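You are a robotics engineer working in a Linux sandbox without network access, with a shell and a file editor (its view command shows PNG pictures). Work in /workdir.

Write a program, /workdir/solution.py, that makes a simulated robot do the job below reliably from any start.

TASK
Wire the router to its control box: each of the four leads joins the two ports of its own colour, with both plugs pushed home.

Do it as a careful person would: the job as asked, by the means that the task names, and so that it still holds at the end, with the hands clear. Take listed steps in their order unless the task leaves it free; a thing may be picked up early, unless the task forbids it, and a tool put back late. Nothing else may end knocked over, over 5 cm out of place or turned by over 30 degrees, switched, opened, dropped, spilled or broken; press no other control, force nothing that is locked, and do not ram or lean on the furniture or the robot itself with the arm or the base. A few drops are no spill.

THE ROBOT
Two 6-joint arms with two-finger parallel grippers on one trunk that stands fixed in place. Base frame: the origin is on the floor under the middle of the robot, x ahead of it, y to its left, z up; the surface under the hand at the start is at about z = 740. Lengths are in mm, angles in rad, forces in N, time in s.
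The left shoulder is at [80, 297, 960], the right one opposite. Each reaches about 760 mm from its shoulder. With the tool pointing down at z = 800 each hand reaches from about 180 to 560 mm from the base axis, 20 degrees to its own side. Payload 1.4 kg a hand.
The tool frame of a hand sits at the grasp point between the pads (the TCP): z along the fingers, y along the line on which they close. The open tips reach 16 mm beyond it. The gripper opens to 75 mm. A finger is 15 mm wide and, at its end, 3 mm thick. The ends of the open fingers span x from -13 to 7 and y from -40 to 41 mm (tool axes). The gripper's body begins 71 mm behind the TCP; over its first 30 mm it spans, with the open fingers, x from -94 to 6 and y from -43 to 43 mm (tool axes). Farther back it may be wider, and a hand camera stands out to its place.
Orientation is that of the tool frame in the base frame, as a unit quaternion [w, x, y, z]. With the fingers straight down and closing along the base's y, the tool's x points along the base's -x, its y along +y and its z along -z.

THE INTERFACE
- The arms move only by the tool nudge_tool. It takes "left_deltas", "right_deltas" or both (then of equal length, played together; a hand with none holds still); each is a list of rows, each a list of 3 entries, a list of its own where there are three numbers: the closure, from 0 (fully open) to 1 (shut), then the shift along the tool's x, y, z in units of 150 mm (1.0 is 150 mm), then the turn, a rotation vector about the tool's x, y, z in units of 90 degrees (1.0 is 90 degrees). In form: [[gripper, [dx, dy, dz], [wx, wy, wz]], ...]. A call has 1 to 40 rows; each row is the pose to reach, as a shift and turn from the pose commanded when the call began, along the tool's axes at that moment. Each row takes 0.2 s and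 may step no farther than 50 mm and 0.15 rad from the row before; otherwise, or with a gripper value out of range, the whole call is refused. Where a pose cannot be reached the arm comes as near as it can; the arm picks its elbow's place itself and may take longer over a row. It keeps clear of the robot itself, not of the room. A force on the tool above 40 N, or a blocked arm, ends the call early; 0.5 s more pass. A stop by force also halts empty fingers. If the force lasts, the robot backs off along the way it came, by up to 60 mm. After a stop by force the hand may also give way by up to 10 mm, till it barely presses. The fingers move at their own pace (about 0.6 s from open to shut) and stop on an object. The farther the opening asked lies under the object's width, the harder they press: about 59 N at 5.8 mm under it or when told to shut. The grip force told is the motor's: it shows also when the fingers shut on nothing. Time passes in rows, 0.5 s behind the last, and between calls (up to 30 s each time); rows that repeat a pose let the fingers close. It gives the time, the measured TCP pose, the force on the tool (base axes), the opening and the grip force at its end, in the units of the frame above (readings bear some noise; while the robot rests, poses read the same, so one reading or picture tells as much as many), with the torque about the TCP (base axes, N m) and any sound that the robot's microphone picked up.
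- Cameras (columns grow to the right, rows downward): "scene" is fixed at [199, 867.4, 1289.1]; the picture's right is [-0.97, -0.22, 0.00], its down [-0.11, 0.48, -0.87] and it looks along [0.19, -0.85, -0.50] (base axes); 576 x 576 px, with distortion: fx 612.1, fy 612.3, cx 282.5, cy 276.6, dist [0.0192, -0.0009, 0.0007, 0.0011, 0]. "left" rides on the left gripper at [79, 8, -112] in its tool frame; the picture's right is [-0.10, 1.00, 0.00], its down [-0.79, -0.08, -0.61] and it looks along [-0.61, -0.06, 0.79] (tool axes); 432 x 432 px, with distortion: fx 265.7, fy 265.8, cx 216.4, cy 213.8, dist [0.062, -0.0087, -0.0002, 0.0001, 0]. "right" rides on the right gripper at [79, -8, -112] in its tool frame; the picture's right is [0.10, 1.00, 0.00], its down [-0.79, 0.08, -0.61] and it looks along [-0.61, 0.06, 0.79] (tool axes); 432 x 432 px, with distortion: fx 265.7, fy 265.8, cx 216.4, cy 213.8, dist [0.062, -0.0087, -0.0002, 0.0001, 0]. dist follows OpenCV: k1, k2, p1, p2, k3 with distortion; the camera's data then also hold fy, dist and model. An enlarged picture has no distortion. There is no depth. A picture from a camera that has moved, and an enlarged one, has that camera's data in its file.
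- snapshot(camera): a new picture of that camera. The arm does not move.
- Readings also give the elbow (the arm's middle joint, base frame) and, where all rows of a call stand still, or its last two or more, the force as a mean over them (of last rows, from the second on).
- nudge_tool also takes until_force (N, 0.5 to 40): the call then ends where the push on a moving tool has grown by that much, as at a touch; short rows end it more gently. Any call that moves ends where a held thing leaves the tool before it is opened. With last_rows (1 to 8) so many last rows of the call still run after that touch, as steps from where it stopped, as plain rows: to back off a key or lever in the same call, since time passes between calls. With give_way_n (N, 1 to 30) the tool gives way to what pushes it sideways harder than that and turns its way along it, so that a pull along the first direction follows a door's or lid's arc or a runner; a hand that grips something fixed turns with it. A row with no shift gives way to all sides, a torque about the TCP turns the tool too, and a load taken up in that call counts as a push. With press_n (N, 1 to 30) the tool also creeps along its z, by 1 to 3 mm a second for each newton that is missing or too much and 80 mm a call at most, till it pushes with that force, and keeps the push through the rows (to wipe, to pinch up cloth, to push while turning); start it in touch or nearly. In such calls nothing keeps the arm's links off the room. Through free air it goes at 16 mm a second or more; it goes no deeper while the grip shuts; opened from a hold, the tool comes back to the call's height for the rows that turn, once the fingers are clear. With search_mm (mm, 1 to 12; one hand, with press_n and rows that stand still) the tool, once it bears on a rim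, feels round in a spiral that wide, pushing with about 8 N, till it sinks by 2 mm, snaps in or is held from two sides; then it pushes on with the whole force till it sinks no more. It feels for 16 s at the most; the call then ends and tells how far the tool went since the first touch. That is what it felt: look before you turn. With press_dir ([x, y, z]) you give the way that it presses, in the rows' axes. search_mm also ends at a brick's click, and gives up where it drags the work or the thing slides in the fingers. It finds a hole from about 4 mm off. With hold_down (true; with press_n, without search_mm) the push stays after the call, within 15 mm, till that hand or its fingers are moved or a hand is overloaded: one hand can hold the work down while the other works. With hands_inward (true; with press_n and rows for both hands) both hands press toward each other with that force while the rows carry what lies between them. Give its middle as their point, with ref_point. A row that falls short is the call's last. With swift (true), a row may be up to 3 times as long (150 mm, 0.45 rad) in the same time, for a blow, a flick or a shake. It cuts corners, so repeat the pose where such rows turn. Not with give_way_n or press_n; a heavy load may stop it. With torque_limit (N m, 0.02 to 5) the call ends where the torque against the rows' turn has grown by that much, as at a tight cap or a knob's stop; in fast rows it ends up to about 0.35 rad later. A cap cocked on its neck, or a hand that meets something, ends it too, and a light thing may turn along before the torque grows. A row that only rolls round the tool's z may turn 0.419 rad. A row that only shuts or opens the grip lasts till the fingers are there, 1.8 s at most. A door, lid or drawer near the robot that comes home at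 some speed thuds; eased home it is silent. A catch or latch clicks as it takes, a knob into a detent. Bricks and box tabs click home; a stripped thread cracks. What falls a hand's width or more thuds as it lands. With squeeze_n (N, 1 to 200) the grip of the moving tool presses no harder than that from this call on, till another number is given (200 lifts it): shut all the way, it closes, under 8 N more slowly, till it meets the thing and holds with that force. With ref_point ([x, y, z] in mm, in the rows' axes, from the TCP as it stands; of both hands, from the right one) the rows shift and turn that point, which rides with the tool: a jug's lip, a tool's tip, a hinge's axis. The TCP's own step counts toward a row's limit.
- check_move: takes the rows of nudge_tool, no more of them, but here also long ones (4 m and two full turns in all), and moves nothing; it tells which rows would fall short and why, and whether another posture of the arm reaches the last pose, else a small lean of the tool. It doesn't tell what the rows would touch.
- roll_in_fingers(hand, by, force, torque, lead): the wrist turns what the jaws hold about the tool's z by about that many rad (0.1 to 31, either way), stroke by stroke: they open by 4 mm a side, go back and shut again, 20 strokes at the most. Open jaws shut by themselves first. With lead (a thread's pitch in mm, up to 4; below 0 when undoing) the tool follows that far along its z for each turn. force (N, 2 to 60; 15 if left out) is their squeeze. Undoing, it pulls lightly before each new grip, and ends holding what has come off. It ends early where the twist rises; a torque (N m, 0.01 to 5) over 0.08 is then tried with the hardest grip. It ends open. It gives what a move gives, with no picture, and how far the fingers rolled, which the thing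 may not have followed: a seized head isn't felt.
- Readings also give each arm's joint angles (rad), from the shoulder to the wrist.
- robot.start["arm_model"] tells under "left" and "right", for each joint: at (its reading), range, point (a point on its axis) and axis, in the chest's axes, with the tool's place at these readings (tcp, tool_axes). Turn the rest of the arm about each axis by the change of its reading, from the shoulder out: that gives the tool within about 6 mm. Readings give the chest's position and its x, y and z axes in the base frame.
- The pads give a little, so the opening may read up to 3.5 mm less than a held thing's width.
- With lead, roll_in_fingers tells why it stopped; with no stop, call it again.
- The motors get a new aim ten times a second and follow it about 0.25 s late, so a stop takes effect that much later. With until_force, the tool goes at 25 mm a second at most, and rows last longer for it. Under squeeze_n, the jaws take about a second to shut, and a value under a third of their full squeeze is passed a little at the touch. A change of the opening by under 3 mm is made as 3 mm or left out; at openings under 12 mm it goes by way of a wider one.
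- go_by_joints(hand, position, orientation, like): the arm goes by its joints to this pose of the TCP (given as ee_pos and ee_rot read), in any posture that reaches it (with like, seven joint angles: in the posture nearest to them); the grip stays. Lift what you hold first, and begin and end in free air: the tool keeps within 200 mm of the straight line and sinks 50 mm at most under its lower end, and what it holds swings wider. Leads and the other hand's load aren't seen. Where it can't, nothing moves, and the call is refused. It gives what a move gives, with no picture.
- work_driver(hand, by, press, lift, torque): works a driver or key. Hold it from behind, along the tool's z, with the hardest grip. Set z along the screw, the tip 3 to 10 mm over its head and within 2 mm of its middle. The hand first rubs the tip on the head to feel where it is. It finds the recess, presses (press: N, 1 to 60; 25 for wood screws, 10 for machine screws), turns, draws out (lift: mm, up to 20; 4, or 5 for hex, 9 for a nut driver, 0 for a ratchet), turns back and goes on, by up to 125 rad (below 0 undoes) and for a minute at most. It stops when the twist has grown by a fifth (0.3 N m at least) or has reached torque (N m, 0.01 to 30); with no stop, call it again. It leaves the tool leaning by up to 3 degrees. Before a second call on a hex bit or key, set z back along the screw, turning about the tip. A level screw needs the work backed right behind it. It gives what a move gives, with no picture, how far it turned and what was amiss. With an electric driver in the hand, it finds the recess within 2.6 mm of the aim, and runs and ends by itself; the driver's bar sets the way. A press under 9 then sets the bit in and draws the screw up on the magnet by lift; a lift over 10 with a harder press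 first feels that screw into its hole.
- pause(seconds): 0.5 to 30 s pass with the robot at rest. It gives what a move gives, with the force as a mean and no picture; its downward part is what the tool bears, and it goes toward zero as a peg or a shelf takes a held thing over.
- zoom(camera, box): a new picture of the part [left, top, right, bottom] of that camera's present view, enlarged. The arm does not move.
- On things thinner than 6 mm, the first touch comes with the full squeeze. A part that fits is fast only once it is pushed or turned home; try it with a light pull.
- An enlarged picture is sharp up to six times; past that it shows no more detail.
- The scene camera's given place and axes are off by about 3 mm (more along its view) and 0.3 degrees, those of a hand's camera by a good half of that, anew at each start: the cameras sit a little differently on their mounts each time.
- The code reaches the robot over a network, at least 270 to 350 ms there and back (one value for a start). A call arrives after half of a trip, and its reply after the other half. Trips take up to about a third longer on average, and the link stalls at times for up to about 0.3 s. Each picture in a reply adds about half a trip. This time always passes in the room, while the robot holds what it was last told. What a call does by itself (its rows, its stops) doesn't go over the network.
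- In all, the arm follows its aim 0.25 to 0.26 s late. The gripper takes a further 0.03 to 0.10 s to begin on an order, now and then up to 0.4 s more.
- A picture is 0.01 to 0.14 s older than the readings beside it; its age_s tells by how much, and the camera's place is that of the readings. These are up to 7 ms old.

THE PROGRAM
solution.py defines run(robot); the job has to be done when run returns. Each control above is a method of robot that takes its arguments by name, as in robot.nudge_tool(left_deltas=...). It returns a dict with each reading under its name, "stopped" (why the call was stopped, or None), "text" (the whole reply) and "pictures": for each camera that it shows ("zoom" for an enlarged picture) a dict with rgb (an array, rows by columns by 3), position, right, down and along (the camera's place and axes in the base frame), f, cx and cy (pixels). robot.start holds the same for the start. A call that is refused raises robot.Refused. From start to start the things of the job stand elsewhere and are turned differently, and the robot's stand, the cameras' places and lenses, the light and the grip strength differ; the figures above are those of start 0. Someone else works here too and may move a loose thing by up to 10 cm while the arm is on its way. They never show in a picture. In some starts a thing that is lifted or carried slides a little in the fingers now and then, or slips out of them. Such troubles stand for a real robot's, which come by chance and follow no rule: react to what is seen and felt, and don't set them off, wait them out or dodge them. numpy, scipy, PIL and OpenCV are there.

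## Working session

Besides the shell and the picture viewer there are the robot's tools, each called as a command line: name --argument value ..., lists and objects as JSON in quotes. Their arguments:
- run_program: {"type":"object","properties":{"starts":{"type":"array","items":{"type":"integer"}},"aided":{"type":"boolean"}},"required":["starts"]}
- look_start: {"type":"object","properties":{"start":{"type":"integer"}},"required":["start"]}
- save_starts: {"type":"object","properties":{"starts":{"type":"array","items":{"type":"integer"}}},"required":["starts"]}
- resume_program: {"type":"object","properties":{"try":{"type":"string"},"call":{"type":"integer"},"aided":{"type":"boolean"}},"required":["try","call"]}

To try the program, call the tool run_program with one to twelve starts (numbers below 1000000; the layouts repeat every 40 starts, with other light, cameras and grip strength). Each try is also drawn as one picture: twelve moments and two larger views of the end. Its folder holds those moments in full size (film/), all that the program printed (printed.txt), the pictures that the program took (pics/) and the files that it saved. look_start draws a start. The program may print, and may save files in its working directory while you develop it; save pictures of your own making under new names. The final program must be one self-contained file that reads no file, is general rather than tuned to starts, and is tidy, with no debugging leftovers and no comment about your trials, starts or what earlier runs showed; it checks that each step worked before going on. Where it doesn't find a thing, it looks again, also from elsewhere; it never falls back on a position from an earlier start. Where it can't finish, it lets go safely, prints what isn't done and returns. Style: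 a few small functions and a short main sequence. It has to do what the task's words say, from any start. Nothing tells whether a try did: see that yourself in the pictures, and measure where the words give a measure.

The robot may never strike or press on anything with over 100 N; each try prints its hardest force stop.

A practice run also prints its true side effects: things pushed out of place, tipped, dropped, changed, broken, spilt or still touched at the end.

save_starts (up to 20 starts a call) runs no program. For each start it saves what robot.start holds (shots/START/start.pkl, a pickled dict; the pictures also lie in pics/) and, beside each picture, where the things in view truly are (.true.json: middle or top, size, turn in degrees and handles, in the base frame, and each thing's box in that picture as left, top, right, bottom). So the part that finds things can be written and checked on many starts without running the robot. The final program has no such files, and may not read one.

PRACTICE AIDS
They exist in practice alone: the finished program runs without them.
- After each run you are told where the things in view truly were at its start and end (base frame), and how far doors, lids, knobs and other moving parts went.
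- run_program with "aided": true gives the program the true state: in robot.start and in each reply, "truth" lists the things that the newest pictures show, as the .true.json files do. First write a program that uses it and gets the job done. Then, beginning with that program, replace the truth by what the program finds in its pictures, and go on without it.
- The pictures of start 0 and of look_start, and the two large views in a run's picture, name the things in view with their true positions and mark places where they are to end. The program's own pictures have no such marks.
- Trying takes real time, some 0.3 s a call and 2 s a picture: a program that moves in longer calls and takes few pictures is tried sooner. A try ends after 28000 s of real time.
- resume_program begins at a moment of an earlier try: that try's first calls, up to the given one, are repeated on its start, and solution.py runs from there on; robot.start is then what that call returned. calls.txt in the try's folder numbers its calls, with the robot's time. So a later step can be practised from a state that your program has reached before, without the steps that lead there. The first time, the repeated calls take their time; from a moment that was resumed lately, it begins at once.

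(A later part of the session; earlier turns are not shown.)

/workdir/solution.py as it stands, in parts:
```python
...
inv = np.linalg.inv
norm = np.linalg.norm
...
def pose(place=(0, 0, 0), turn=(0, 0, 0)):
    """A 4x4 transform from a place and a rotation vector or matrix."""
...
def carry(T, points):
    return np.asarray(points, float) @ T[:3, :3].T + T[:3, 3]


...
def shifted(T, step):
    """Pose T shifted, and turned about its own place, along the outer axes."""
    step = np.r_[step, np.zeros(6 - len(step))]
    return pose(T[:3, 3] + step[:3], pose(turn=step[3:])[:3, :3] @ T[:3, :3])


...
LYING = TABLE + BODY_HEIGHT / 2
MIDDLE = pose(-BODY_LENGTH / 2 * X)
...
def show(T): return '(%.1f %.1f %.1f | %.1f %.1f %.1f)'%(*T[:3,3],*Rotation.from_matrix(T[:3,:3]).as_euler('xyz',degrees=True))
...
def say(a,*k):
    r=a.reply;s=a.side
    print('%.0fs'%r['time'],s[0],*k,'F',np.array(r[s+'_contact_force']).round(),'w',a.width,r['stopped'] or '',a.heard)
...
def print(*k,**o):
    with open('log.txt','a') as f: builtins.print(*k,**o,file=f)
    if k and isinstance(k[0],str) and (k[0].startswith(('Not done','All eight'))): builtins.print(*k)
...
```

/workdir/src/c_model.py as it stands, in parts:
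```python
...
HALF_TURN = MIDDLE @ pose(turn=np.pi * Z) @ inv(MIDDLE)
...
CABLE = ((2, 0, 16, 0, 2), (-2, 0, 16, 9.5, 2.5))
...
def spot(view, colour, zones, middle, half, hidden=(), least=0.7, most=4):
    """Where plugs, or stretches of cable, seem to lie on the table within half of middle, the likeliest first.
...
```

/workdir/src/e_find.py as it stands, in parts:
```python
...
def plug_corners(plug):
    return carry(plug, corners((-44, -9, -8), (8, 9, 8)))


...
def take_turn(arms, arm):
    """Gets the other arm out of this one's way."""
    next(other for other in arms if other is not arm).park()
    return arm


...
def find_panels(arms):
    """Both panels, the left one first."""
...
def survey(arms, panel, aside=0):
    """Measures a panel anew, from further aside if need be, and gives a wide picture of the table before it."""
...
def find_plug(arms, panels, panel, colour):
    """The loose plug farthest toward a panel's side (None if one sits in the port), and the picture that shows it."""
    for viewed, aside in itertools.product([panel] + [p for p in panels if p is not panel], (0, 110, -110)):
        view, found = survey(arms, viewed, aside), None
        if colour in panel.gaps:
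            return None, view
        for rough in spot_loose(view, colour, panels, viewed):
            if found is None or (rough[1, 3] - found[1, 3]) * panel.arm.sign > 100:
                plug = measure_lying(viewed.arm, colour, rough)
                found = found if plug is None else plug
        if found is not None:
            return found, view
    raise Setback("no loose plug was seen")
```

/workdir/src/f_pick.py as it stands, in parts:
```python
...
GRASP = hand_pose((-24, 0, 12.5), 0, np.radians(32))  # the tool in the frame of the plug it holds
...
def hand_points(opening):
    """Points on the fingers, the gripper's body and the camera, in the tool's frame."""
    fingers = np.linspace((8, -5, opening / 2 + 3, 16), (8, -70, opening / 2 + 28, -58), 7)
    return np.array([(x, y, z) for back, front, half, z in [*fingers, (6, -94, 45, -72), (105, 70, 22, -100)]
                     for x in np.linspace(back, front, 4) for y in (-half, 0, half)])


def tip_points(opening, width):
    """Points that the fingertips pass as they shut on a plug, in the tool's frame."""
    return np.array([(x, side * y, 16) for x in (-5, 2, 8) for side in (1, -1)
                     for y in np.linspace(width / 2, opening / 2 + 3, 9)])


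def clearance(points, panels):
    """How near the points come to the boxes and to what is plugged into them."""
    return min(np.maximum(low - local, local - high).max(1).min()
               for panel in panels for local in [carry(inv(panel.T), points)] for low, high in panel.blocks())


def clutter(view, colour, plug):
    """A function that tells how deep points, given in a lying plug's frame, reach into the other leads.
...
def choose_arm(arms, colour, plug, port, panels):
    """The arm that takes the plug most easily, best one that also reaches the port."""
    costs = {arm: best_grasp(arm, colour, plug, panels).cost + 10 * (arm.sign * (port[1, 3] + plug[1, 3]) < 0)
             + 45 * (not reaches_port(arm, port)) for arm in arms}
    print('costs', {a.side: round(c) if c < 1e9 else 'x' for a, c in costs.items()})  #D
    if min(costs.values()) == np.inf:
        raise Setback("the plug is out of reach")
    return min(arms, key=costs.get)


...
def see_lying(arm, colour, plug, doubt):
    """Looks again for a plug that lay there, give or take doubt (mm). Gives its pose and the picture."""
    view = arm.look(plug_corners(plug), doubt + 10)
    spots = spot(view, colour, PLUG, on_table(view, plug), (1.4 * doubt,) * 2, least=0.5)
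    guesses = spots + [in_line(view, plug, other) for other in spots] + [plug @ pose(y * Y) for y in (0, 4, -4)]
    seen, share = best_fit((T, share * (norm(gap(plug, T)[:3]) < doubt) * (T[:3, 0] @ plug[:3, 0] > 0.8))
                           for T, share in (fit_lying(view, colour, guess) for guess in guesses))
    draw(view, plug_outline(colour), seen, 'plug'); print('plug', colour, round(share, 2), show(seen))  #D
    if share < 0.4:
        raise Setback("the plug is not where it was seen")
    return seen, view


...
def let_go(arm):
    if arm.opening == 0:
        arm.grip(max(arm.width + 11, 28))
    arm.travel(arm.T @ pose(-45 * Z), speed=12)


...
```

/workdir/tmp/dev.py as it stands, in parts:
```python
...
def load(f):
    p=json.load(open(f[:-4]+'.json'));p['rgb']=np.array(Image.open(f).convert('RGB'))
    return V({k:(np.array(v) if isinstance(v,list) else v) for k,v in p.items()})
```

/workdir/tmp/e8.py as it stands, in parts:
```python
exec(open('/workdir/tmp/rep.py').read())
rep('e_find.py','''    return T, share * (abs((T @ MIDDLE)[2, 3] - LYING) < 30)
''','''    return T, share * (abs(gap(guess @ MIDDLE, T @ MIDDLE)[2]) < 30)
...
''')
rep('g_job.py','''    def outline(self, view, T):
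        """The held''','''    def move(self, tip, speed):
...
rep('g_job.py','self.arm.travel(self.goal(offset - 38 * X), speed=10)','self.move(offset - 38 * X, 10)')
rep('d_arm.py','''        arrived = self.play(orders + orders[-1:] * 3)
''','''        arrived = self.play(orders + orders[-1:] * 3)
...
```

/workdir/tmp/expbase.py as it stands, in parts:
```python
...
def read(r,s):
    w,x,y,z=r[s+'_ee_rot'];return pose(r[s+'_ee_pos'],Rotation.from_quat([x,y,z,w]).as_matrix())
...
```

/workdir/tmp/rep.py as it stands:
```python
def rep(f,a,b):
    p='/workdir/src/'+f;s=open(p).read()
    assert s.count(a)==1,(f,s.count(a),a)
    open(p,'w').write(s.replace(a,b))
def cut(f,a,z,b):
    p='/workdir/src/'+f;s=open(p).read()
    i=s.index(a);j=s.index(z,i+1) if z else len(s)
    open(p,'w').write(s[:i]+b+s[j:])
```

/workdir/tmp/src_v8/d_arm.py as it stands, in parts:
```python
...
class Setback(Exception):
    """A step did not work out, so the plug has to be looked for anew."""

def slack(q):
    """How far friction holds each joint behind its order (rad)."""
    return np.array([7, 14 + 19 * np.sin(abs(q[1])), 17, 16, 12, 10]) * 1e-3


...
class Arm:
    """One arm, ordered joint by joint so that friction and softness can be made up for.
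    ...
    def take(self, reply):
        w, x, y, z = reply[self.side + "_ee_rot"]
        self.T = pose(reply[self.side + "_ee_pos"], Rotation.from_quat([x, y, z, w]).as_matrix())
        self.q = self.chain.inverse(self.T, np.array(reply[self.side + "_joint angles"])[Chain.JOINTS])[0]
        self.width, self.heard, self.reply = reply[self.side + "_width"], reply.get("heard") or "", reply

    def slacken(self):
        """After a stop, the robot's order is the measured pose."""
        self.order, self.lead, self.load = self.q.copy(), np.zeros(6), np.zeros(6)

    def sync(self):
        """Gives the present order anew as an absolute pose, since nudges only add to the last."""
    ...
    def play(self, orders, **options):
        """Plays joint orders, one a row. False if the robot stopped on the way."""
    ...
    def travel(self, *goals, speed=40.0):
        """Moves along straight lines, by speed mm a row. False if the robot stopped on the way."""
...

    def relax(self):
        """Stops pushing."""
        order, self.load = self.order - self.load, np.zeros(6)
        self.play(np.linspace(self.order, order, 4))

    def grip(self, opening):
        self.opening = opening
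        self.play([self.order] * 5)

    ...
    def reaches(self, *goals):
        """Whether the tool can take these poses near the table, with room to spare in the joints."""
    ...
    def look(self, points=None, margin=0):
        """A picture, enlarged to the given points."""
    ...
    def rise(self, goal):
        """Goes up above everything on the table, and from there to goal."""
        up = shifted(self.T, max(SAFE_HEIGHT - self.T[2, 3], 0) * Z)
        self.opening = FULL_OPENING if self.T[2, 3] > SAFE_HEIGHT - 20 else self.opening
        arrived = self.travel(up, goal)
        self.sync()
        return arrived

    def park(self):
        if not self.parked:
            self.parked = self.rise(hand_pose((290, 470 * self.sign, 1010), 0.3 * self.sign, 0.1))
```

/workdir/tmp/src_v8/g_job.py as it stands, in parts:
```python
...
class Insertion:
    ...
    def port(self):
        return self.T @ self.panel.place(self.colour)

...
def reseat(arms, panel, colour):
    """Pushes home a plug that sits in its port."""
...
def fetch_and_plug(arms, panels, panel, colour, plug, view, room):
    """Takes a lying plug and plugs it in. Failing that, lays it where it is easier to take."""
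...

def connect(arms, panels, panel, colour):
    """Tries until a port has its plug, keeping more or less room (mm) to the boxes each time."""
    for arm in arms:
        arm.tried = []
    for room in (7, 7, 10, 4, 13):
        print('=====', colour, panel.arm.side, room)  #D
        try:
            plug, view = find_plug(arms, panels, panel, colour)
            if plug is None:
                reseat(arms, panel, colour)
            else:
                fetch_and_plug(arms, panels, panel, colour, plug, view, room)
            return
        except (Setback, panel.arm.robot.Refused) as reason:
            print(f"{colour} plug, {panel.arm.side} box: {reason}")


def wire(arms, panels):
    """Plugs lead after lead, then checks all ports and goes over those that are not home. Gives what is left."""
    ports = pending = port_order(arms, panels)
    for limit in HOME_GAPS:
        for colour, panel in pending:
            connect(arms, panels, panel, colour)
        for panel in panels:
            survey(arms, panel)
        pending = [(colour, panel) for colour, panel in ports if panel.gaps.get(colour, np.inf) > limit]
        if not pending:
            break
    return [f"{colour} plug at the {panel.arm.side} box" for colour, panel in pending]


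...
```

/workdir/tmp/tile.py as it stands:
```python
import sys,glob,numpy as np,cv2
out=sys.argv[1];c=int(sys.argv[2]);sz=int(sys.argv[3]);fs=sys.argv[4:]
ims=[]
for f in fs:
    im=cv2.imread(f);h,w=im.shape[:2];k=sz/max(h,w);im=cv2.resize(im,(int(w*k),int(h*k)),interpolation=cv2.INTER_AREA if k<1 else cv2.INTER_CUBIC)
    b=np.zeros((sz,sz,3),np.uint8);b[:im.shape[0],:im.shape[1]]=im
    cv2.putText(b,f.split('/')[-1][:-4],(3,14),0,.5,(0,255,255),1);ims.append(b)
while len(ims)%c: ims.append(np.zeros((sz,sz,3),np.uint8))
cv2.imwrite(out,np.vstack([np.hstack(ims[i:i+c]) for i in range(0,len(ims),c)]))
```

View /workdir/tmp/t.png

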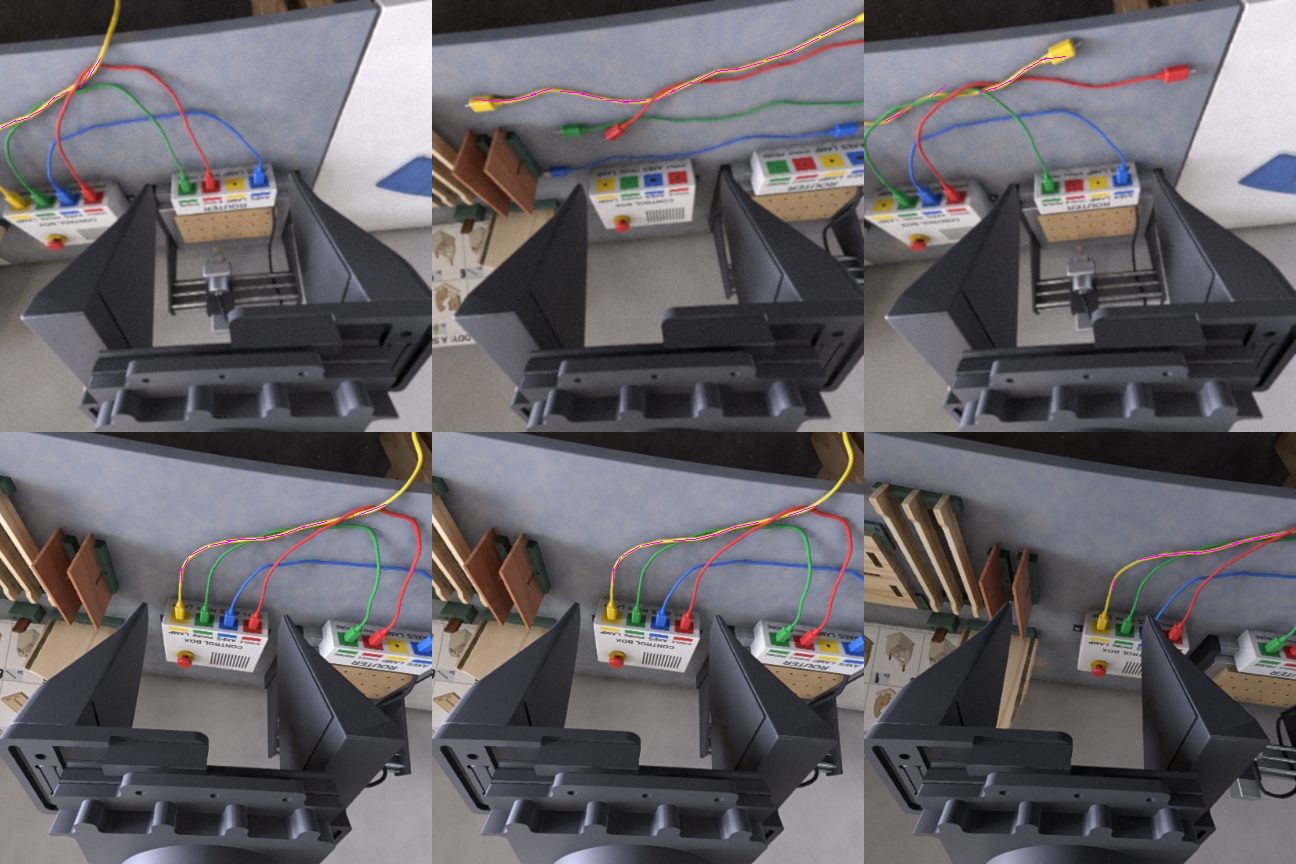

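```bash
cd /workdir && grep "box:" runs/0[23]*/log.txt | sed 's/.*box: //' | sort | uniq -c | sort -rn; grep -c "no loose\|out of reach$" runs/0[23]*/log.txt | grep -v ":0"; grep -n "box:\|=====\|costs" runs/035_start3003/log.txt | head -50
```

```text
     56 the plug needs a better place for a firm grasp
     26 the fingers do not get down beside the plug
     16 no loose plug was seen
     12 the plug sits badly in the fingers
     10 the plug is not clearly seen in the fingers
      6 the plug is not where it was seen
      6 another lead is caught between the fingers
      4 the plug does not lie flat between the fingers
      4 the hand met something
      4 the fingers did not shut on the plug
      4 the box may have stopped the fingers short
      1 the way to the port was cut short
      1 the plug does not go home
runs/035_start3003/log.txt:15
runs/035_start3015/log.txt:1
6:===== blue left 7
9:costs {'left': 27, 'right': 'x'}
20:blue plug, left box: the plug needs a better place for a firm grasp
21:===== blue left 7
24:costs {'left': 1, 'right': 'x'}
50:===== blue right 7
53:costs {'left': 1, 'right': 43}
81:===== green left 7
84:costs {'left': 8, 'right': 'x'}
116:===== red right 7
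120:costs {'left': 1, 'right': 56}
149:===== green right 7
153:costs {'left': 11, 'right': 9}
184:===== red left 7
187:costs {'left': 1, 'right': 'x'}
215:===== yellow left 7
221:costs {'left': 39, 'right': 89}
223:yellow plug, left box: the plug is not where it was seen
224:===== yellow left 7
227:costs {'left': 53, 'right': 89}
229:yellow plug, left box: the plug is not where it was seen
230:===== yellow left 10
235:costs {'left': 49, 'right': 89}
237:yellow plug, left box: the plug is not where it was seen
238:===== yellow left 4
243:costs {'left': 59, 'right': 89}
245:yellow plug, left box: the plug is not where it was seen
246:===== yellow left 13
251:costs {'left': 59, 'right': 89}
253:yellow plug, left box: the plug is not where it was seen
254:===== yellow right 7
257:costs {'left': 11, 'right': 16}
288:===== yellow left 7
301:yellow plug, left box: no loose plug was seen
302:===== yellow left 7
314:yellow plug, left box: no loose plug was seen
315:===== yellow left 10
328:yellow plug, left box: no loose plug was seen
329:===== yellow left 4
341:yellow plug, left box: no loose plug was seen
342:===== yellow left 13
355:yellow plug, left box: no loose plug was seen
358:===== yellow left 7
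371:yellow plug, left box: no loose plug was seen
372:===== yellow left 7
386:yellow plug, left box: no loose plug was seen
387:===== yellow left 10
400:yellow plug, left box: no loose plug was seen
401:===== yellow left 4
414:yellow plug, left box: no loose plug was seen
```

```bash
cd /workdir && cat > tmp/e.py <<'EOF'
exec(open('/workdir/tmp/rep.py').read())
rep('d_arm.py','''

def slack(q):''','''

class Astray(Setback):
    """The plug cannot be seen or reached where it is."""


def slack(q):''')
rep('d_arm.py','''    def relax(self):''','''    def touch_down(self):
        """Lowers the tool until it lightly touches the table."""
        self.play([self.order] * 15, press_n=3, press_dir=(-self.T[2, :3]).tolist())
        self.slacken()

    def relax(self):''')
rep('e_find.py','raise Setback("no loose plug was seen")','raise Astray("no loose plug was seen")')
s=open('/workdir/src/f_pick.py').read()
s=s.replace('raise Setback("the plug is out of reach")','raise Astray("the plug is out of reach")').replace('raise Setback("the plug is not where it was seen")','raise Astray("the plug is not where it was seen")')
s+='''

def towed_place(stretch, anchor, sign):
    """A place for a stretch of cable, along the ports' front and a little nearer to the lead's other end."""
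    reach = (stretch @ MIDDLE)[:3, 3] - anchor
    aside = np.sqrt(max(0.8 * reach[:2] @ reach[:2] - 90 ** 2, 0))
    place = pose((anchor[0] - 90, anchor[1] + sign * aside, LYING), sign * 1.4 * Z) @ inv(MIDDLE)
    return place if reach @ stretch[:3, 0] > 0 else place @ HALF_TURN


def free_stretch(arms, panels, colour, anchor, sign):
    """An arm, and the stretch of a cable farthest toward one side that it can take clear of the other leads."""
    choices = []
    for panel in panels:
        view = survey(arms, panel)
        for rough in spot(view, colour, CABLE, panel.T[:3, 3] - 160 * X, (75, 380), least=0.5, most=20):
            crowding = clutter(view, colour, rough)(carry(GRASP, tip_points(20, 0)) - 3 * Z).max()
            choices += [(30 * crowding - sign * (T @ MIDDLE)[1, 3], T) for T in (rough, rough @ HALF_TURN)]
    for (_, stretch), arm in itertools.product(sorted(choices, key=lambda choice: choice[0]), arms):
        hands = [T @ GRASP for T in (stretch, towed_place(stretch, anchor, sign))]
        if arm.reaches(*hands) and all(clearance(carry(hand, hand_points(20)), panels) > 15 for hand in hands):
            print('stretch', round(_), show(stretch @ MIDDLE), arm.side, show(towed_place(stretch, anchor, sign) @ MIDDLE))  #D
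            return arm, stretch
    raise Setback("the cable cannot be taken either")


def pinch(arm, colour, stretch):
    """Shuts the fingers on a stretch of cable."""
    arm.rise(shifted(stretch, 100 * Z) @ GRASP)
    arm.opening = 20
    for height in (55, 25, 12):
        view = arm.look(plug_corners(stretch), 40)
        offsets = [(inv(stretch) @ T @ MIDDLE)[1, 3]
                   for T in spot(view, colour, CABLE, (stretch @ MIDDLE)[:3, 3], (22, 22), least=0.5)]
        print('offsets', np.array(offsets))  #D
        if not offsets:
            raise Setback("the cable is not where it was seen")
        stretch = stretch @ pose(np.median(offsets) * Y)
        arm.travel(shifted(stretch, height * Z) @ GRASP, speed=15)
    arm.touch_down()
    say(arm, 'touched', show(arm.T @ inv(GRASP) @ MIDDLE)); arm.look(plug_corners(stretch), 40)  #D
    arm.grip(0)
    say(arm, 'pinched'); arm.look(plug_corners(stretch), 40)  #D
    if not 1 < arm.width < 6.5:
        raise Setback("the fingers did not shut on the cable alone")
'''
open('/workdir/src/f_pick.py','w').write(s)
cut('g_job.py','def connect','def wire','''def tow(arms, panels, panel, colour):
    """Lifts a lead by its cable and lays it along the ports' front, so that a plug that is astray comes after it."""
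    anchor = carry(next(other for other in panels if other is not panel).port(colour), -50 * X)
    arm, stretch = free_stretch(arms, panels, colour, anchor, panel.arm.sign)
    try:
        pinch(take_turn(arms, arm), colour, stretch)
        goal, lift = towed_place(stretch, anchor, panel.arm.sign) @ GRASP, 0.4 * norm(stretch[:3, 3] - anchor)
        arm.travel(shifted(arm.T, 30 * Z), shifted(goal, lift * Z), speed=10)
        say(arm, 'lifted'); arm.look()  #D
        arm.travel(shifted(goal, 12 * Z), speed=10)
        say(arm, 'laid'); arm.look()  #D
    finally:
        let_go(arm)


def connect(arms, panels, panel, colour):
    """Tries until a port has its plug, keeping more or less room (mm) to the boxes each time."""
    astray = 0
    for arm in arms:
        arm.tried = []
    for room in (7, 7, 10, 4, 13):
        print('=====', colour, panel.arm.side, room)  #D
        try:
            if astray == 2:
                astray = 1
                tow(arms, panels, panel, colour)
            plug, view = find_plug(arms, panels, panel, colour)
            if plug is None:
                reseat(arms, panel, colour)
            else:
                fetch_and_plug(arms, panels, panel, colour, plug, view, room)
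            return
        except (Setback, panel.arm.robot.Refused) as reason:
            print(f"{colour} plug, {panel.arm.side} box: {reason}")
            astray = astray + 1 if isinstance(reason, Astray) else 0


''')
EOF
python3 tmp/e.py && cat > tmp/exp4.py <<'EOF'


def run(robot):
    import pickle
    now=robot.start; robot.start=pickle.load(open('/workdir/shots/3003/start.pkl','rb'))
    arms = [Arm(robot, "left"), Arm(robot, "right")]
    for arm in arms: arm.take(now); arm.slacken()
    for arm in arms: arm.sync()
    panels=find_panels(arms)
    try: tow(arms,panels,panels[0],'yellow')
    except Setback as e: print('TOW', e)
    survey(arms,panels[0])
    for arm in arms: arm.park()
EOF
sh mk.sh && cat tmp/exp4.py >> solution.py && python3 -c "import ast;ast.parse(open('solution.py').read())"; ls shots/3003
```

```text
pics
start.pkl
```

resume_program --try "035_start3003" --call 552

```text
start 3003: the program ran to its end; ended at 1089 s after 56 calls; force stops 0; side effects: none; picture: runs/036_start3003/film.png
truly, at the start (base frame, mm): yellow lead middle [371.0, 83.0, 744.0]; yellow plug middle [319.0, 334.0, 748.0], turned 18.0 degrees; yellow plug middle [372.0, -173.0, 748.0], turned -179.0 degrees; red lead middle [377.0, 242.0, 744.0]; red plug middle [365.0, 501.0, 748.0], turned -1.0 degrees; red plug middle [445.0, 0.0, 751.0], turned -146.0 degrees; green lead middle [442.0, 191.0, 743.0]; green plug middle [451.0, 453.0, 748.0], turned -2.0 degrees; green plug middle [435.0, -71.0, 748.0], turned 178.0 degrees; blue lead middle [517.0, 130.0, 743.0]; blue plug middle [505.0, 391.0, 748.0], turned 3.0 degrees; blue plug middle [531.0, -131.0, 748.0], turned -177.0 degrees; side slat middle [460.0, -356.0, 763.0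], turned 0.0 degrees; side slat middle [460.0, -318.0, 763.0], turned 0.0 degrees; side slat middle [460.0, -280.0, 763.0], turned 0.0 degrees; handle bar middle [362.0, -540.0, 749.0], turned -90.0 degrees
truly, at the end (base frame, mm): yellow lead middle [359.0, 105.0, 731.0]; yellow plug middle [271.0, 194.0, 562.0], turned 29.0 degrees; yellow plug middle [523.0, -39.0, 785.0], turned -90.0 degrees; red lead middle [396.0, 206.0, 762.0]; red plug middle [523.0, 327.0, 785.0], turned -90.0 degrees; red plug middle [523.0, 99.0, 785.0], turned -90.0 degrees; green lead middle [404.0, 147.0, 759.0]; green plug middle [525.0, 281.0, 785.0], turned -90.0 degrees; green plug middle [525.0, 7.0, 785.0], turned -90.0 degrees; blue lead middle [430.0, 234.0, 758.0]; blue plug middle [524.0, 419.0, 785.0], turned -90.0 degrees; blue plug middle [524.0, 53.0, 785.0], turned -90.0 degrees; handle bar middle [362.0, -540.0, 749.0], turned -90.0 degrees; side slat middle [460.0, -356.0, 763.0], turned 0.0 degrees; side slat middle [460.0, -318.0, 763.0], turned 0.0 degrees; side slat middle [460.0, -280.0, 763.0], turned 0.0 degrees
```

```bash
cd /workdir; cat runs/036_start3003/log.txt; ls runs/036_start3003/pics/*.png; tail -40 runs/036_start3003/calls.txt
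```

```text
[1] yellow 0.72 0.1; red 0.62 0.8; green 0.63 0.2; blue 0.62 0.4; panel red 0.86 (536.5 33.5 785.0 | 0.0 0.8 -0.3)
[2] red 0.86 0.0; green 0.90 -0.1; blue 0.18 0.2; panel blue 0.79 (538.5 353.8 785.0 | 0.0 0.4 -0.0)
[3] red 0.67 -0.1; green 0.55 -0.2; blue 0.48 -0.4; panel blue 0.9 (538.3 349.1 785.0 | 0.0 0.0 -0.1)
[4] yellow 0.75 0.3; red 0.82 0.1; green 0.71 -0.0; blue 0.71 -0.0; panel red 0.88 (533.2 33.0 785.0 | -0.0 0.6 -0.0)
stretch -143 (316.2 203.0 748.0 | 0.0 0.0 -60.0) left (396.2 210.6 748.0 | 0.0 0.0 -99.8)
offsets [-4.1 -0.3]
offsets [-1.1  2.7  4.9]
offsets [-0.7  3.2]
1057s l touched (314.4 206.1 746.8 | -0.6 0.6 -59.3) F [-3.  0. 12.] w 20.3  
1060s l pinched F [-2.  1. 11.] w 3.1  
1065s l lifted F [-8. -0. -0.] w 3.1  
1069s l laid F [ 0. -1.  4.] w 3.1  
1080s l SYNC moved [ 2.7  0.6  9.3  0.3 -1.2  0.2] [ -7.3   2.7 -22.6  22.2  -2.6   7.1] F [-2. -2. -4.] w 28.1  
[5] red 0.68 -0.1; green 0.56 -0.1; blue 0.51 -0.1; panel blue 0.91 (538.5 350.3 785.0 | 0.0 -0.0 -0.1)
runs/036_start3003/pics/613_left.png
runs/036_start3003/pics/614_zoom.png
runs/036_start3003/pics/620_right.png
runs/036_start3003/pics/625_left.png
runs/036_start3003/pics/626_zoom.png
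runs/036_start3003/pics/629_left.png
runs/036_start3003/pics/630_zoom.png
runs/036_start3003/pics/635_right.png
runs/036_start3003/pics/636_zoom.png
runs/036_start3003/pics/641_zoom.png
runs/036_start3003/pics/643_zoom.png
runs/036_start3003/pics/645_zoom.png
runs/036_start3003/pics/649_zoom.png
runs/036_start3003/pics/651_zoom.png
runs/036_start3003/pics/653_left.png
runs/036_start3003/pics/655_left.png
runs/036_start3003/pics/661_left.png
runs/036_start3003/pics/662_zoom.png
569 1014.9 s go_by_joints
570 1015.3 s snapshot
571 1016.1 s zoom
572 1020.0 s nudge_tool
573 1021.1 s go_by_joints
574 1021.5 s snapshot
575 1022.1 s zoom
576 1025.9 s nudge_tool
577 1026.9 s go_by_joints
578 1031.3 s nudge_tool
579 1032.3 s go_by_joints
580 1032.7 s snapshot
581 1033.4 s zoom
582 1039.2 s nudge_tool
583 1040.2 s go_by_joints
584 1044.8 s nudge_tool
585 1045.8 s go_by_joints
586 1046.2 s zoom
587 1048.6 s nudge_tool
588 1049.0 s zoom
589 1051.2 s nudge_tool
590 1051.5 s zoom
591 1053.5 s nudge_tool
592 1057.4 s nudge_tool
593 1057.8 s zoom
594 1060.0 s nudge_tool
595 1060.4 s zoom
596 1065.3 s nudge_tool
597 1065.7 s snapshot
598 1069.2 s nudge_tool
599 1069.5 s snapshot
600 1071.8 s nudge_tool
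601 1074.1 s nudge_tool
602 1079.4 s nudge_tool
603 1080.5 s go_by_joints
604 1083.2 s nudge_tool
605 1083.5 s snapshot
606 1084.3 s zoom
607 1087.6 s nudge_tool
608 1088.7 s go_by_joints
```

```bash
cd /workdir && P=runs/036_start3003/pics; python3 tmp/tile.py tmp/t.png 4 380 $P/641_zoom.png $P/645_zoom.png $P/649_zoom.png $P/651_zoom.png $P/653_left.png $P/655_left.png $P/661_left.png $(ls runs/036_start3003/film/* | tail -1)
```

```text
(no output)
```

View /workdir/tmp/t.png

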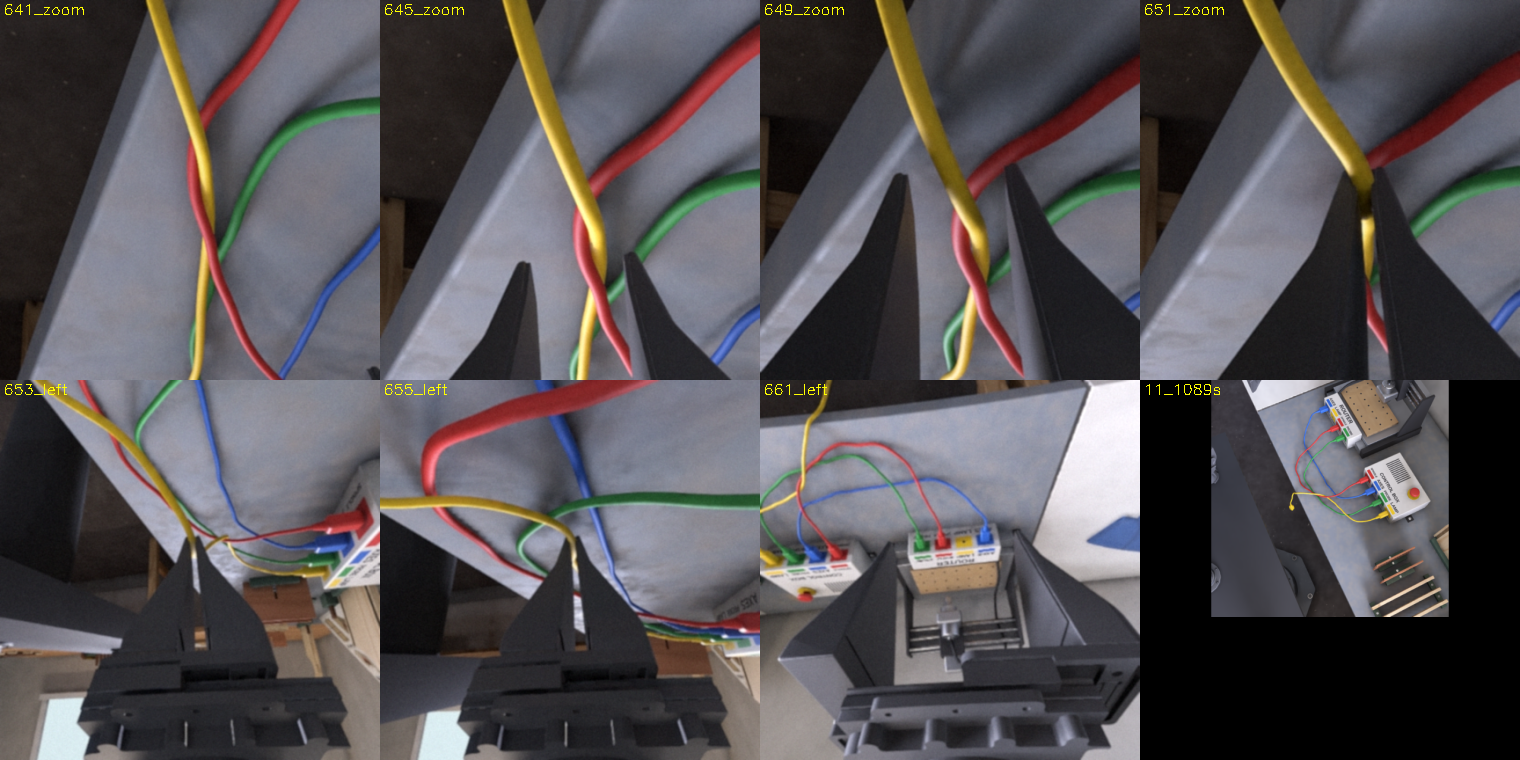

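View /workdir/runs/036_start3003/film.png

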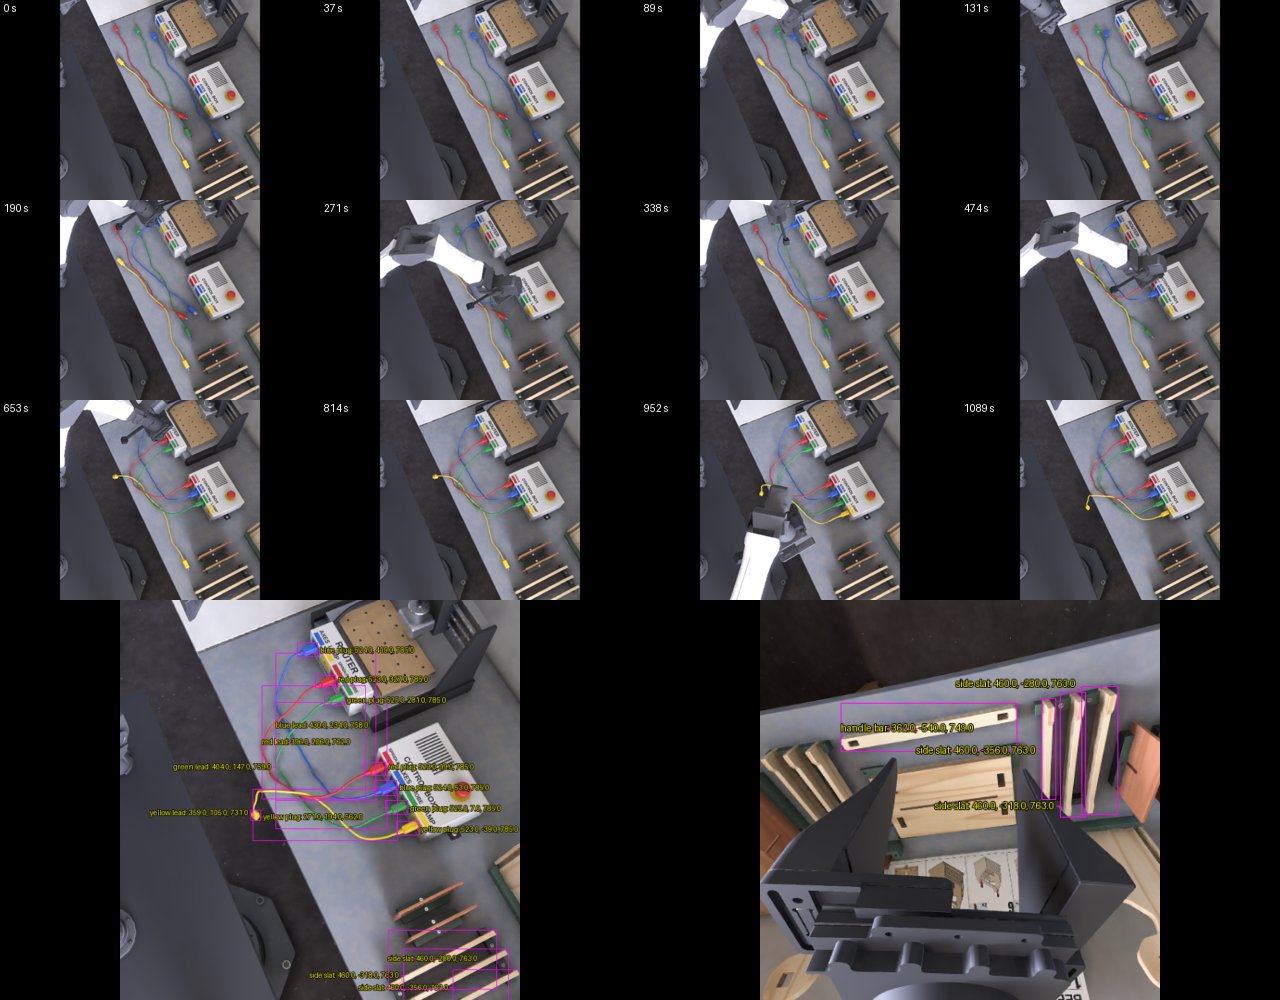

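```bash
cd /workdir && cat > tmp/e.py <<'EOF'
exec(open('/workdir/tmp/rep.py').read())
cut('f_pick.py','def towed_place','def free_stretch','''def towing_path(stretch, anchor, sign):
    """The hand's poses at a stretch of cable, as high as the lead's other end allows, and down before the ports."""
    reach = (stretch @ MIDDLE)[:3, 3] - anchor
    place = pose((anchor[0] - 70, anchor[1] + sign * 0.5 * norm(reach), LYING + 20), sign * 1.4 * Z) @ inv(MIDDLE)
    down = (place if reach @ stretch[:3, 0] > 0 else place @ HALF_TURN) @ GRASP
    return stretch @ GRASP, shifted(down, min(0.8 * norm(reach), 260) * Z), down


''')
rep('f_pick.py','''        hands = [T @ GRASP for T in (stretch, towed_place(stretch, anchor, sign))]
''','''        hands = towing_path(stretch, anchor, sign)
''')
rep('f_pick.py','show(towed_place(stretch, anchor, sign) @ MIDDLE)','show(hands[1])')
cut('g_job.py','        goal, lift = towed_place','    finally:','''        _, up, down = towing_path(stretch, anchor, panel.arm.sign)
        arm.travel(shifted(arm.T, 30 * Z), up, speed=10)
        say(arm, 'lifted'); arm.look(); arm.robot.snapshot(camera='scene')  #D
        arm.travel(down, speed=10)
        say(arm, 'laid'); arm.look(); arm.robot.snapshot(camera='scene')  #D
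''')
EOF
python3 tmp/e.py; sh mk.sh && cat tmp/exp4.py >> solution.py && python3 -c "import ast;ast.parse(open('solution.py').read())"
```

```text
(no output)
```

resume_program --try "035_start3003" --call 552

```text
start 3003: the program ran to its end; ended at 1091 s after 57 calls; force stops 0; side effects: none; picture: runs/037_start3003/film.png
truly, at the start (base frame, mm): yellow lead middle [371.0, 83.0, 744.0]; yellow plug middle [319.0, 334.0, 748.0], turned 18.0 degrees; yellow plug middle [372.0, -173.0, 748.0], turned -179.0 degrees; red lead middle [377.0, 242.0, 744.0]; red plug middle [365.0, 501.0, 748.0], turned -1.0 degrees; red plug middle [445.0, 0.0, 751.0], turned -146.0 degrees; green lead middle [442.0, 191.0, 743.0]; green plug middle [451.0, 453.0, 748.0], turned -2.0 degrees; green plug middle [435.0, -71.0, 748.0], turned 178.0 degrees; blue lead middle [517.0, 130.0, 743.0]; blue plug middle [505.0, 391.0, 748.0], turned 3.0 degrees; blue plug middle [531.0, -131.0, 748.0], turned -177.0 degrees; side slat middle [460.0, -356.0, 763.0], turned 0.0 degrees; side slat middle [460.0, -318.0, 763.0], turned 0.0 degrees; side slat middle [460.0, -280.0, 763.0], turned 0.0 degrees; handle bar middle [362.0, -540.0, 749.0], turned -90.0 degrees
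truly, at the end (base frame, mm): yellow lead middle [356.0, 94.0, 729.0]; yellow plug middle [276.0, 183.0, 556.0], turned 12.0 degrees; yellow plug middle [523.0, -39.0, 785.0], turned -90.0 degrees; red lead middle [400.0, 192.0, 762.0]; red plug middle [523.0, 327.0, 785.0], turned -90.0 degrees; red plug middle [523.0, 99.0, 785.0], turned -90.0 degrees; green lead middle [404.0, 131.0, 760.0]; green plug middle [525.0, 281.0, 785.0], turned -89.0 degrees; green plug middle [525.0, 7.0, 785.0], turned -90.0 degrees; blue lead middle [429.0, 234.0, 758.0]; blue plug middle [524.0, 419.0, 785.0], turned -90.0 degrees; blue plug middle [524.0, 53.0, 785.0], turned -90.0 degrees; handle bar middle [362.0, -540.0, 749.0], turned -90.0 degrees; side slat middle [460.0, -356.0, 763.0], turned 0.0 degrees; side slat middle [460.0, -318.0, 763.0], turned 0.0 degrees; caddy floor middle [515.0, -540.0, 749.0], turned -90.0 degrees
```

```bash
cd /workdir; cat runs/037_start3003/log.txt; P=runs/037_start3003/pics; python3 tmp/tile.py tmp/t.png 3 480 $(ls $P/*.png | tail -8 | head -7) | tail -1
```

```text
[1] yellow 0.72 0.3; red 0.66 0.2; green 0.65 0.1; blue 0.66 0.7; panel red 0.87 (536.6 33.8 785.0 | 0.0 0.6 -0.1)
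[2] red 0.85 0.0; green 0.86 -0.0; blue 0.19 0.2; panel blue 0.82 (539.0 353.7 785.0 | 0.0 0.4 -0.0)
[3] red 0.69 -0.0; green 0.53 -0.0; blue 0.48 -0.3; panel blue 0.9 (538.8 349.8 785.0 | -0.0 -0.0 -0.1)
[4] yellow 0.73 0.4; red 0.79 -0.0; green 0.72 0.1; blue 0.74 0.2; panel red 0.88 (533.4 32.3 785.0 | 0.0 0.4 -0.1)
stretch -133 (344.4 142.3 748.0 | 0.0 0.0 110.0) right (415.1 72.1 964.7 | -180.0 32.0 -99.8)
offsets [-10.9 -12.1]
offsets [1.5 1. ]
offsets [0.7 0.2]
1055s r touched (351.9 147.1 751.6 | 0.2 -0.0 109.8) F [ 0. -1.  6.] w 20.3  
1057s r pinched F [2. 1. 8.] w 3.1  
1064s r lifted F [-1.  3. -5.] w 3.1  
1070s r laid F [-1.  1.  9.] w 2.7  
1082s r SYNC moved [-3.  -4.3  5.   0.2 -0.2 -1. ] [ -9.   -5.  -16.8  16.3 -15.8  -6.1] F [-2.  3. -4.] w 27.7  
[5] red 0.68 -0.3; green 0.55 -0.1; blue 0.52 -0.3; panel blue 0.9 (537.6 350.9 785.0 | 0.0 -0.0 -0.0)
```

View /workdir/tmp/t.png

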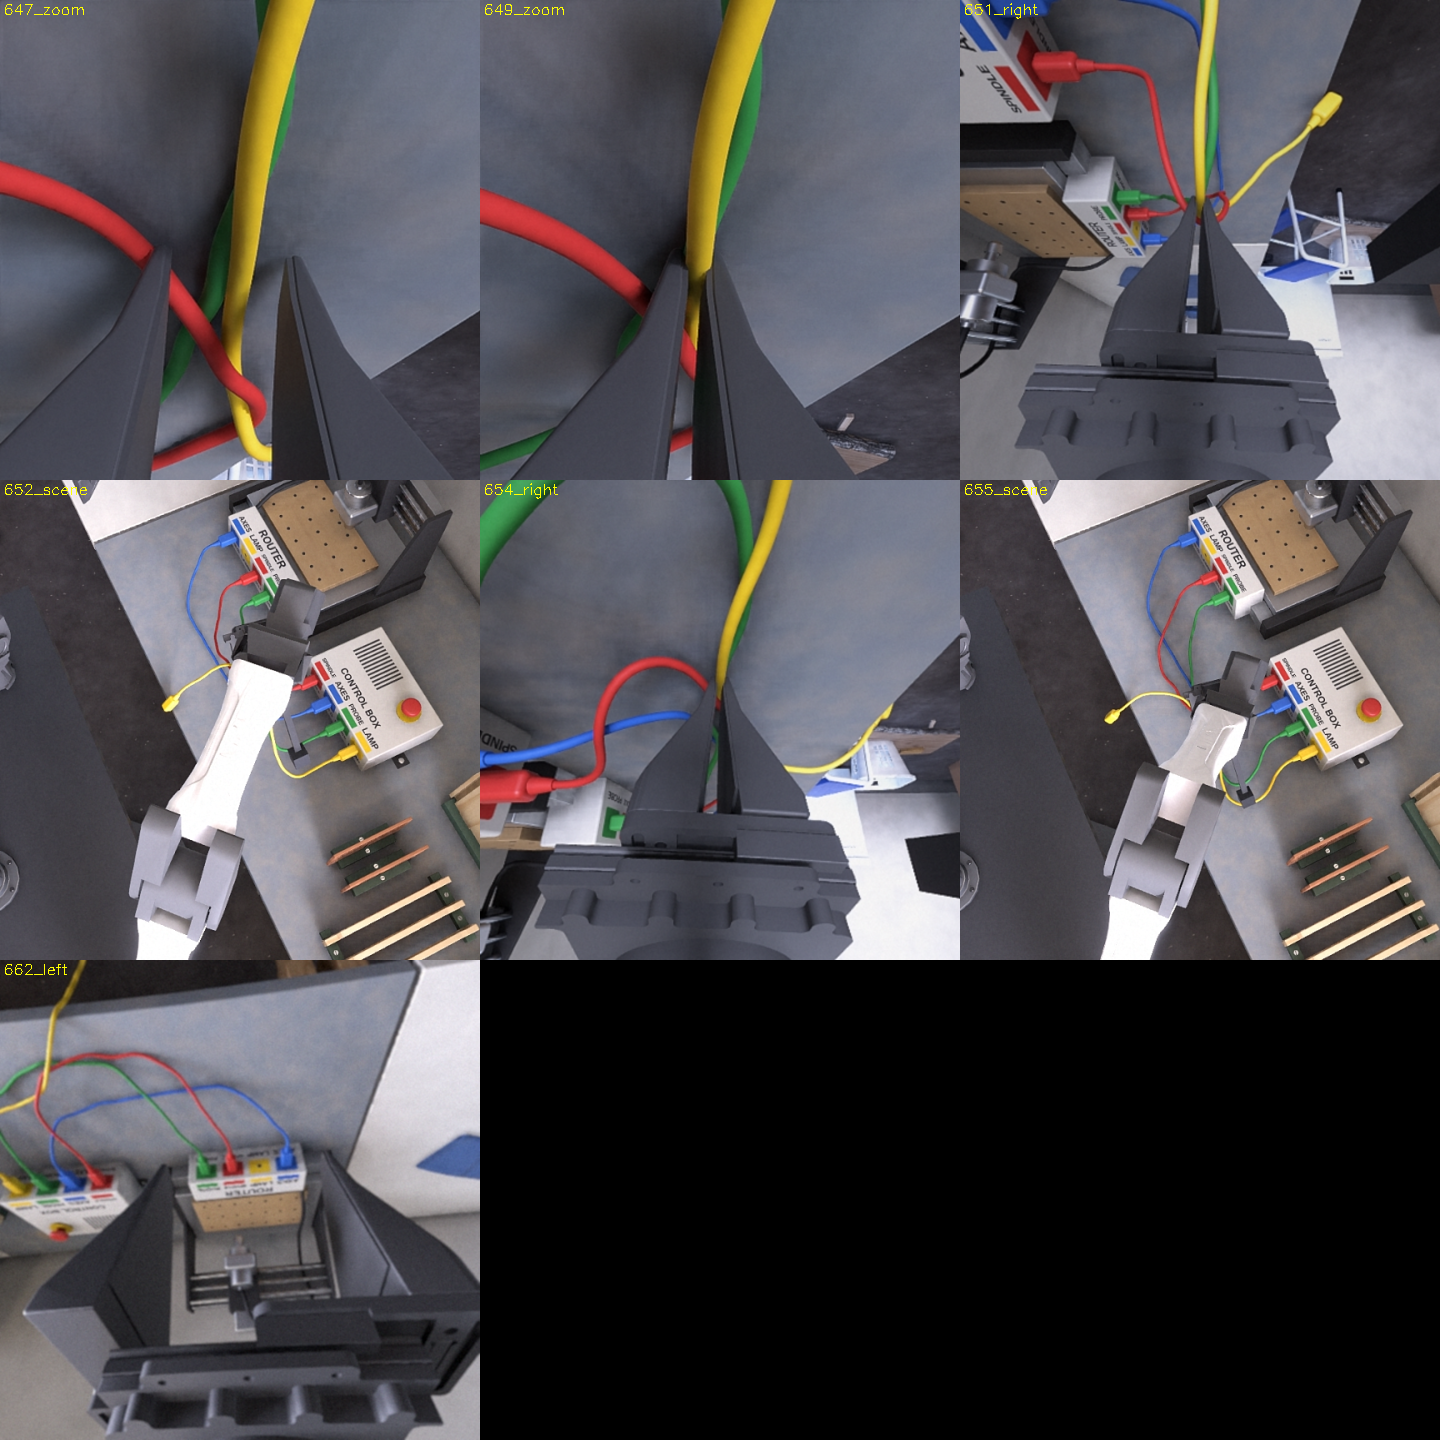

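```bash
cd /workdir && sed -n 213,256p runs/035_start3003/log.txt
```

```text
646s l STOP [] F [-1.  1.  1.] w 14.8 stopped in row 7 (left hand): the arm was blocked; the commanded pose is now the measured one snap
[128] 646s l tip (10.1 0.2 0.1 | -0.3 0.1 -0.1) 0.62 F [-1.  1.  1.] w 14.8 stopped in row 7 (left hand): the arm was blocked; the commanded pose is now the measured one snap
===== yellow left 7
658s l SYNC moved [-0.6  0.   3.5 -0.  -0.   0.1] [ -1.9   7.  -24.8  22.4  -5.   -5.3] F [-2. -2. -5.] w 27.7  
[129] red 0.70 -0.2; green 0.53 -0.2; blue 0.50 -0.2; panel blue 0.9 (538.4 347.6 785.0 | -0.0 -0.1 -0.0)
[130] plug yellow 0.27 (248.6 312.3 729.2 | -1.6 -3.9 141.8)
[131] red 0.17 -0.1; green 0.50 -0.2; blue 0.45 -0.1; panel blue 0.65 (538.8 347.9 785.0 | 0.0 -0.1 -0.1)
[132] plug yellow 0.57 (252.8 320.7 729.7 | -0.1 -0.9 130.2)
costs {'left': 39, 'right': 89}
[133] plug yellow 0.14 (260.4 285.3 720.9 | 7.5 9.2 143.8)
yellow plug, left box: the plug is not where it was seen
===== yellow left 7
[134] red 0.68 -0.3; green 0.66 0.0; blue 0.47 -0.4; panel blue 0.9 (538.3 347.9 785.0 | 0.0 -0.0 0.0)
[135] plug yellow 0.5 (252.2 311.7 720.7 | -4.5 -3.1 140.2)
costs {'left': 53, 'right': 89}
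[136] plug yellow 0.24 (265.4 280.4 731.3 | -2.7 0.3 157.8)
yellow plug, left box: the plug is not where it was seen
===== yellow left 10
[137] red 0.74 -0.1; green 0.60 -0.0; blue 0.50 -0.3; panel blue 0.92 (538.4 348.4 785.0 | 0.0 0.2 0.0)
[138] plug yellow 0.0 (253.1 311.8 718.3 | -4.6 -2.2 139.9)
[139] red 0.20 -0.2; green 0.52 -0.4; blue 0.49 -0.1; panel blue 0.65 (538.4 349.3 785.0 | -0.0 -0.0 0.1)
[140] plug yellow 0.55 (253.1 320.4 727.5 | 2.8 -0.5 130.5)
costs {'left': 49, 'right': 89}
[141] plug yellow 0.38 (266.9 292.5 714.6 | -1.9 11.3 135.3)
yellow plug, left box: the plug is not where it was seen
===== yellow left 4
[142] red 0.68 -0.4; green 0.55 -0.2; blue 0.44 -0.2; panel blue 0.9 (538.2 348.0 785.0 | 0.0 0.1 -0.1)
[143] plug yellow 0.42 (251.0 312.2 722.7 | -4.7 -3.5 140.3)
[144] red 0.39 -0.1; green 0.45 -0.6; blue 0.43 -0.1; panel blue 0.65 (538.0 348.4 785.0 | 0.0 -0.0 0.0)
[145] plug yellow 0.55 (252.6 319.4 726.8 | 2.7 -0.7 130.5)
costs {'left': 59, 'right': 89}
[146] plug yellow 0.24 (256.1 285.9 722.0 | -1.8 0.4 164.3)
yellow plug, left box: the plug is not where it was seen
===== yellow left 13
[147] red 0.75 -0.2; green 0.61 -0.2; blue 0.45 -0.3; panel blue 0.9 (538.4 349.0 785.0 | -0.0 -0.0 0.1)
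[148] plug yellow 0.18 (283.2 285.6 720.9 | 6.4 -0.6 -41.6)
[149] red 0.18 -0.2; green 0.50 -0.4; blue 0.49 -0.2; panel blue 0.63 (538.1 348.6 785.0 | -0.0 -0.1 0.1)
[150] plug yellow 0.58 (252.8 319.8 727.7 | 3.2 -0.5 130.6)
costs {'left': 59, 'right': 89}
[151] plug yellow 0.11 (261.8 290.1 715.9 | 5.8 10.3 138.7)
yellow plug, left box: the plug is not where it was seen
===== yellow right 7
[152] red 0.79 -0.1; green 0.79 0.0; blue 0.77 -0.2; panel red 0.92 (533.2 34.1 785.0 | -0.0 0.4 -0.0)
[153] plug yellow 1.0 (365.2 -186.9 748.6 | 0.1 -0.3 -89.9)
```

```bash
cd /workdir && P=runs/035_start3003; python3 tmp/tile.py tmp/t.png 3 420 $P/d130.jpg $P/d132.jpg $P/d133.jpg $P/d136.jpg $P/d141.jpg $P/d146.jpg; python3 - <<'EOF'
import json,glob
import numpy as np
rows=[]
for d in sorted(glob.glob('/workdir/shots/*/'),key=lambda d:int(d.split('/')[-2])):
    n=int(d.split('/')[-2])
    if n>=40: continue
    th={}
    for f in glob.glob(d+'pics/*.true.json'):
        j=json.load(open(f))
        for t in (j if isinstance(j,list) else j.get('things',[])):
            if 'plug' in t.get('name',''):
                th[(t['name'],round(t['middle'][1]/10))]=t['middle']
    xs=sorted((m[0],m[1],k[0]) for k,m in th.items())
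    print(n,len(xs),[(round(a),round(b),c[0]) for a,b,c in xs[:3]],round(xs[-1][0]) if xs else '')
EOF
```

```text
Traceback (most recent call last):
  File "<stdin>", line 12, in <module>
KeyError: 'middle'
```

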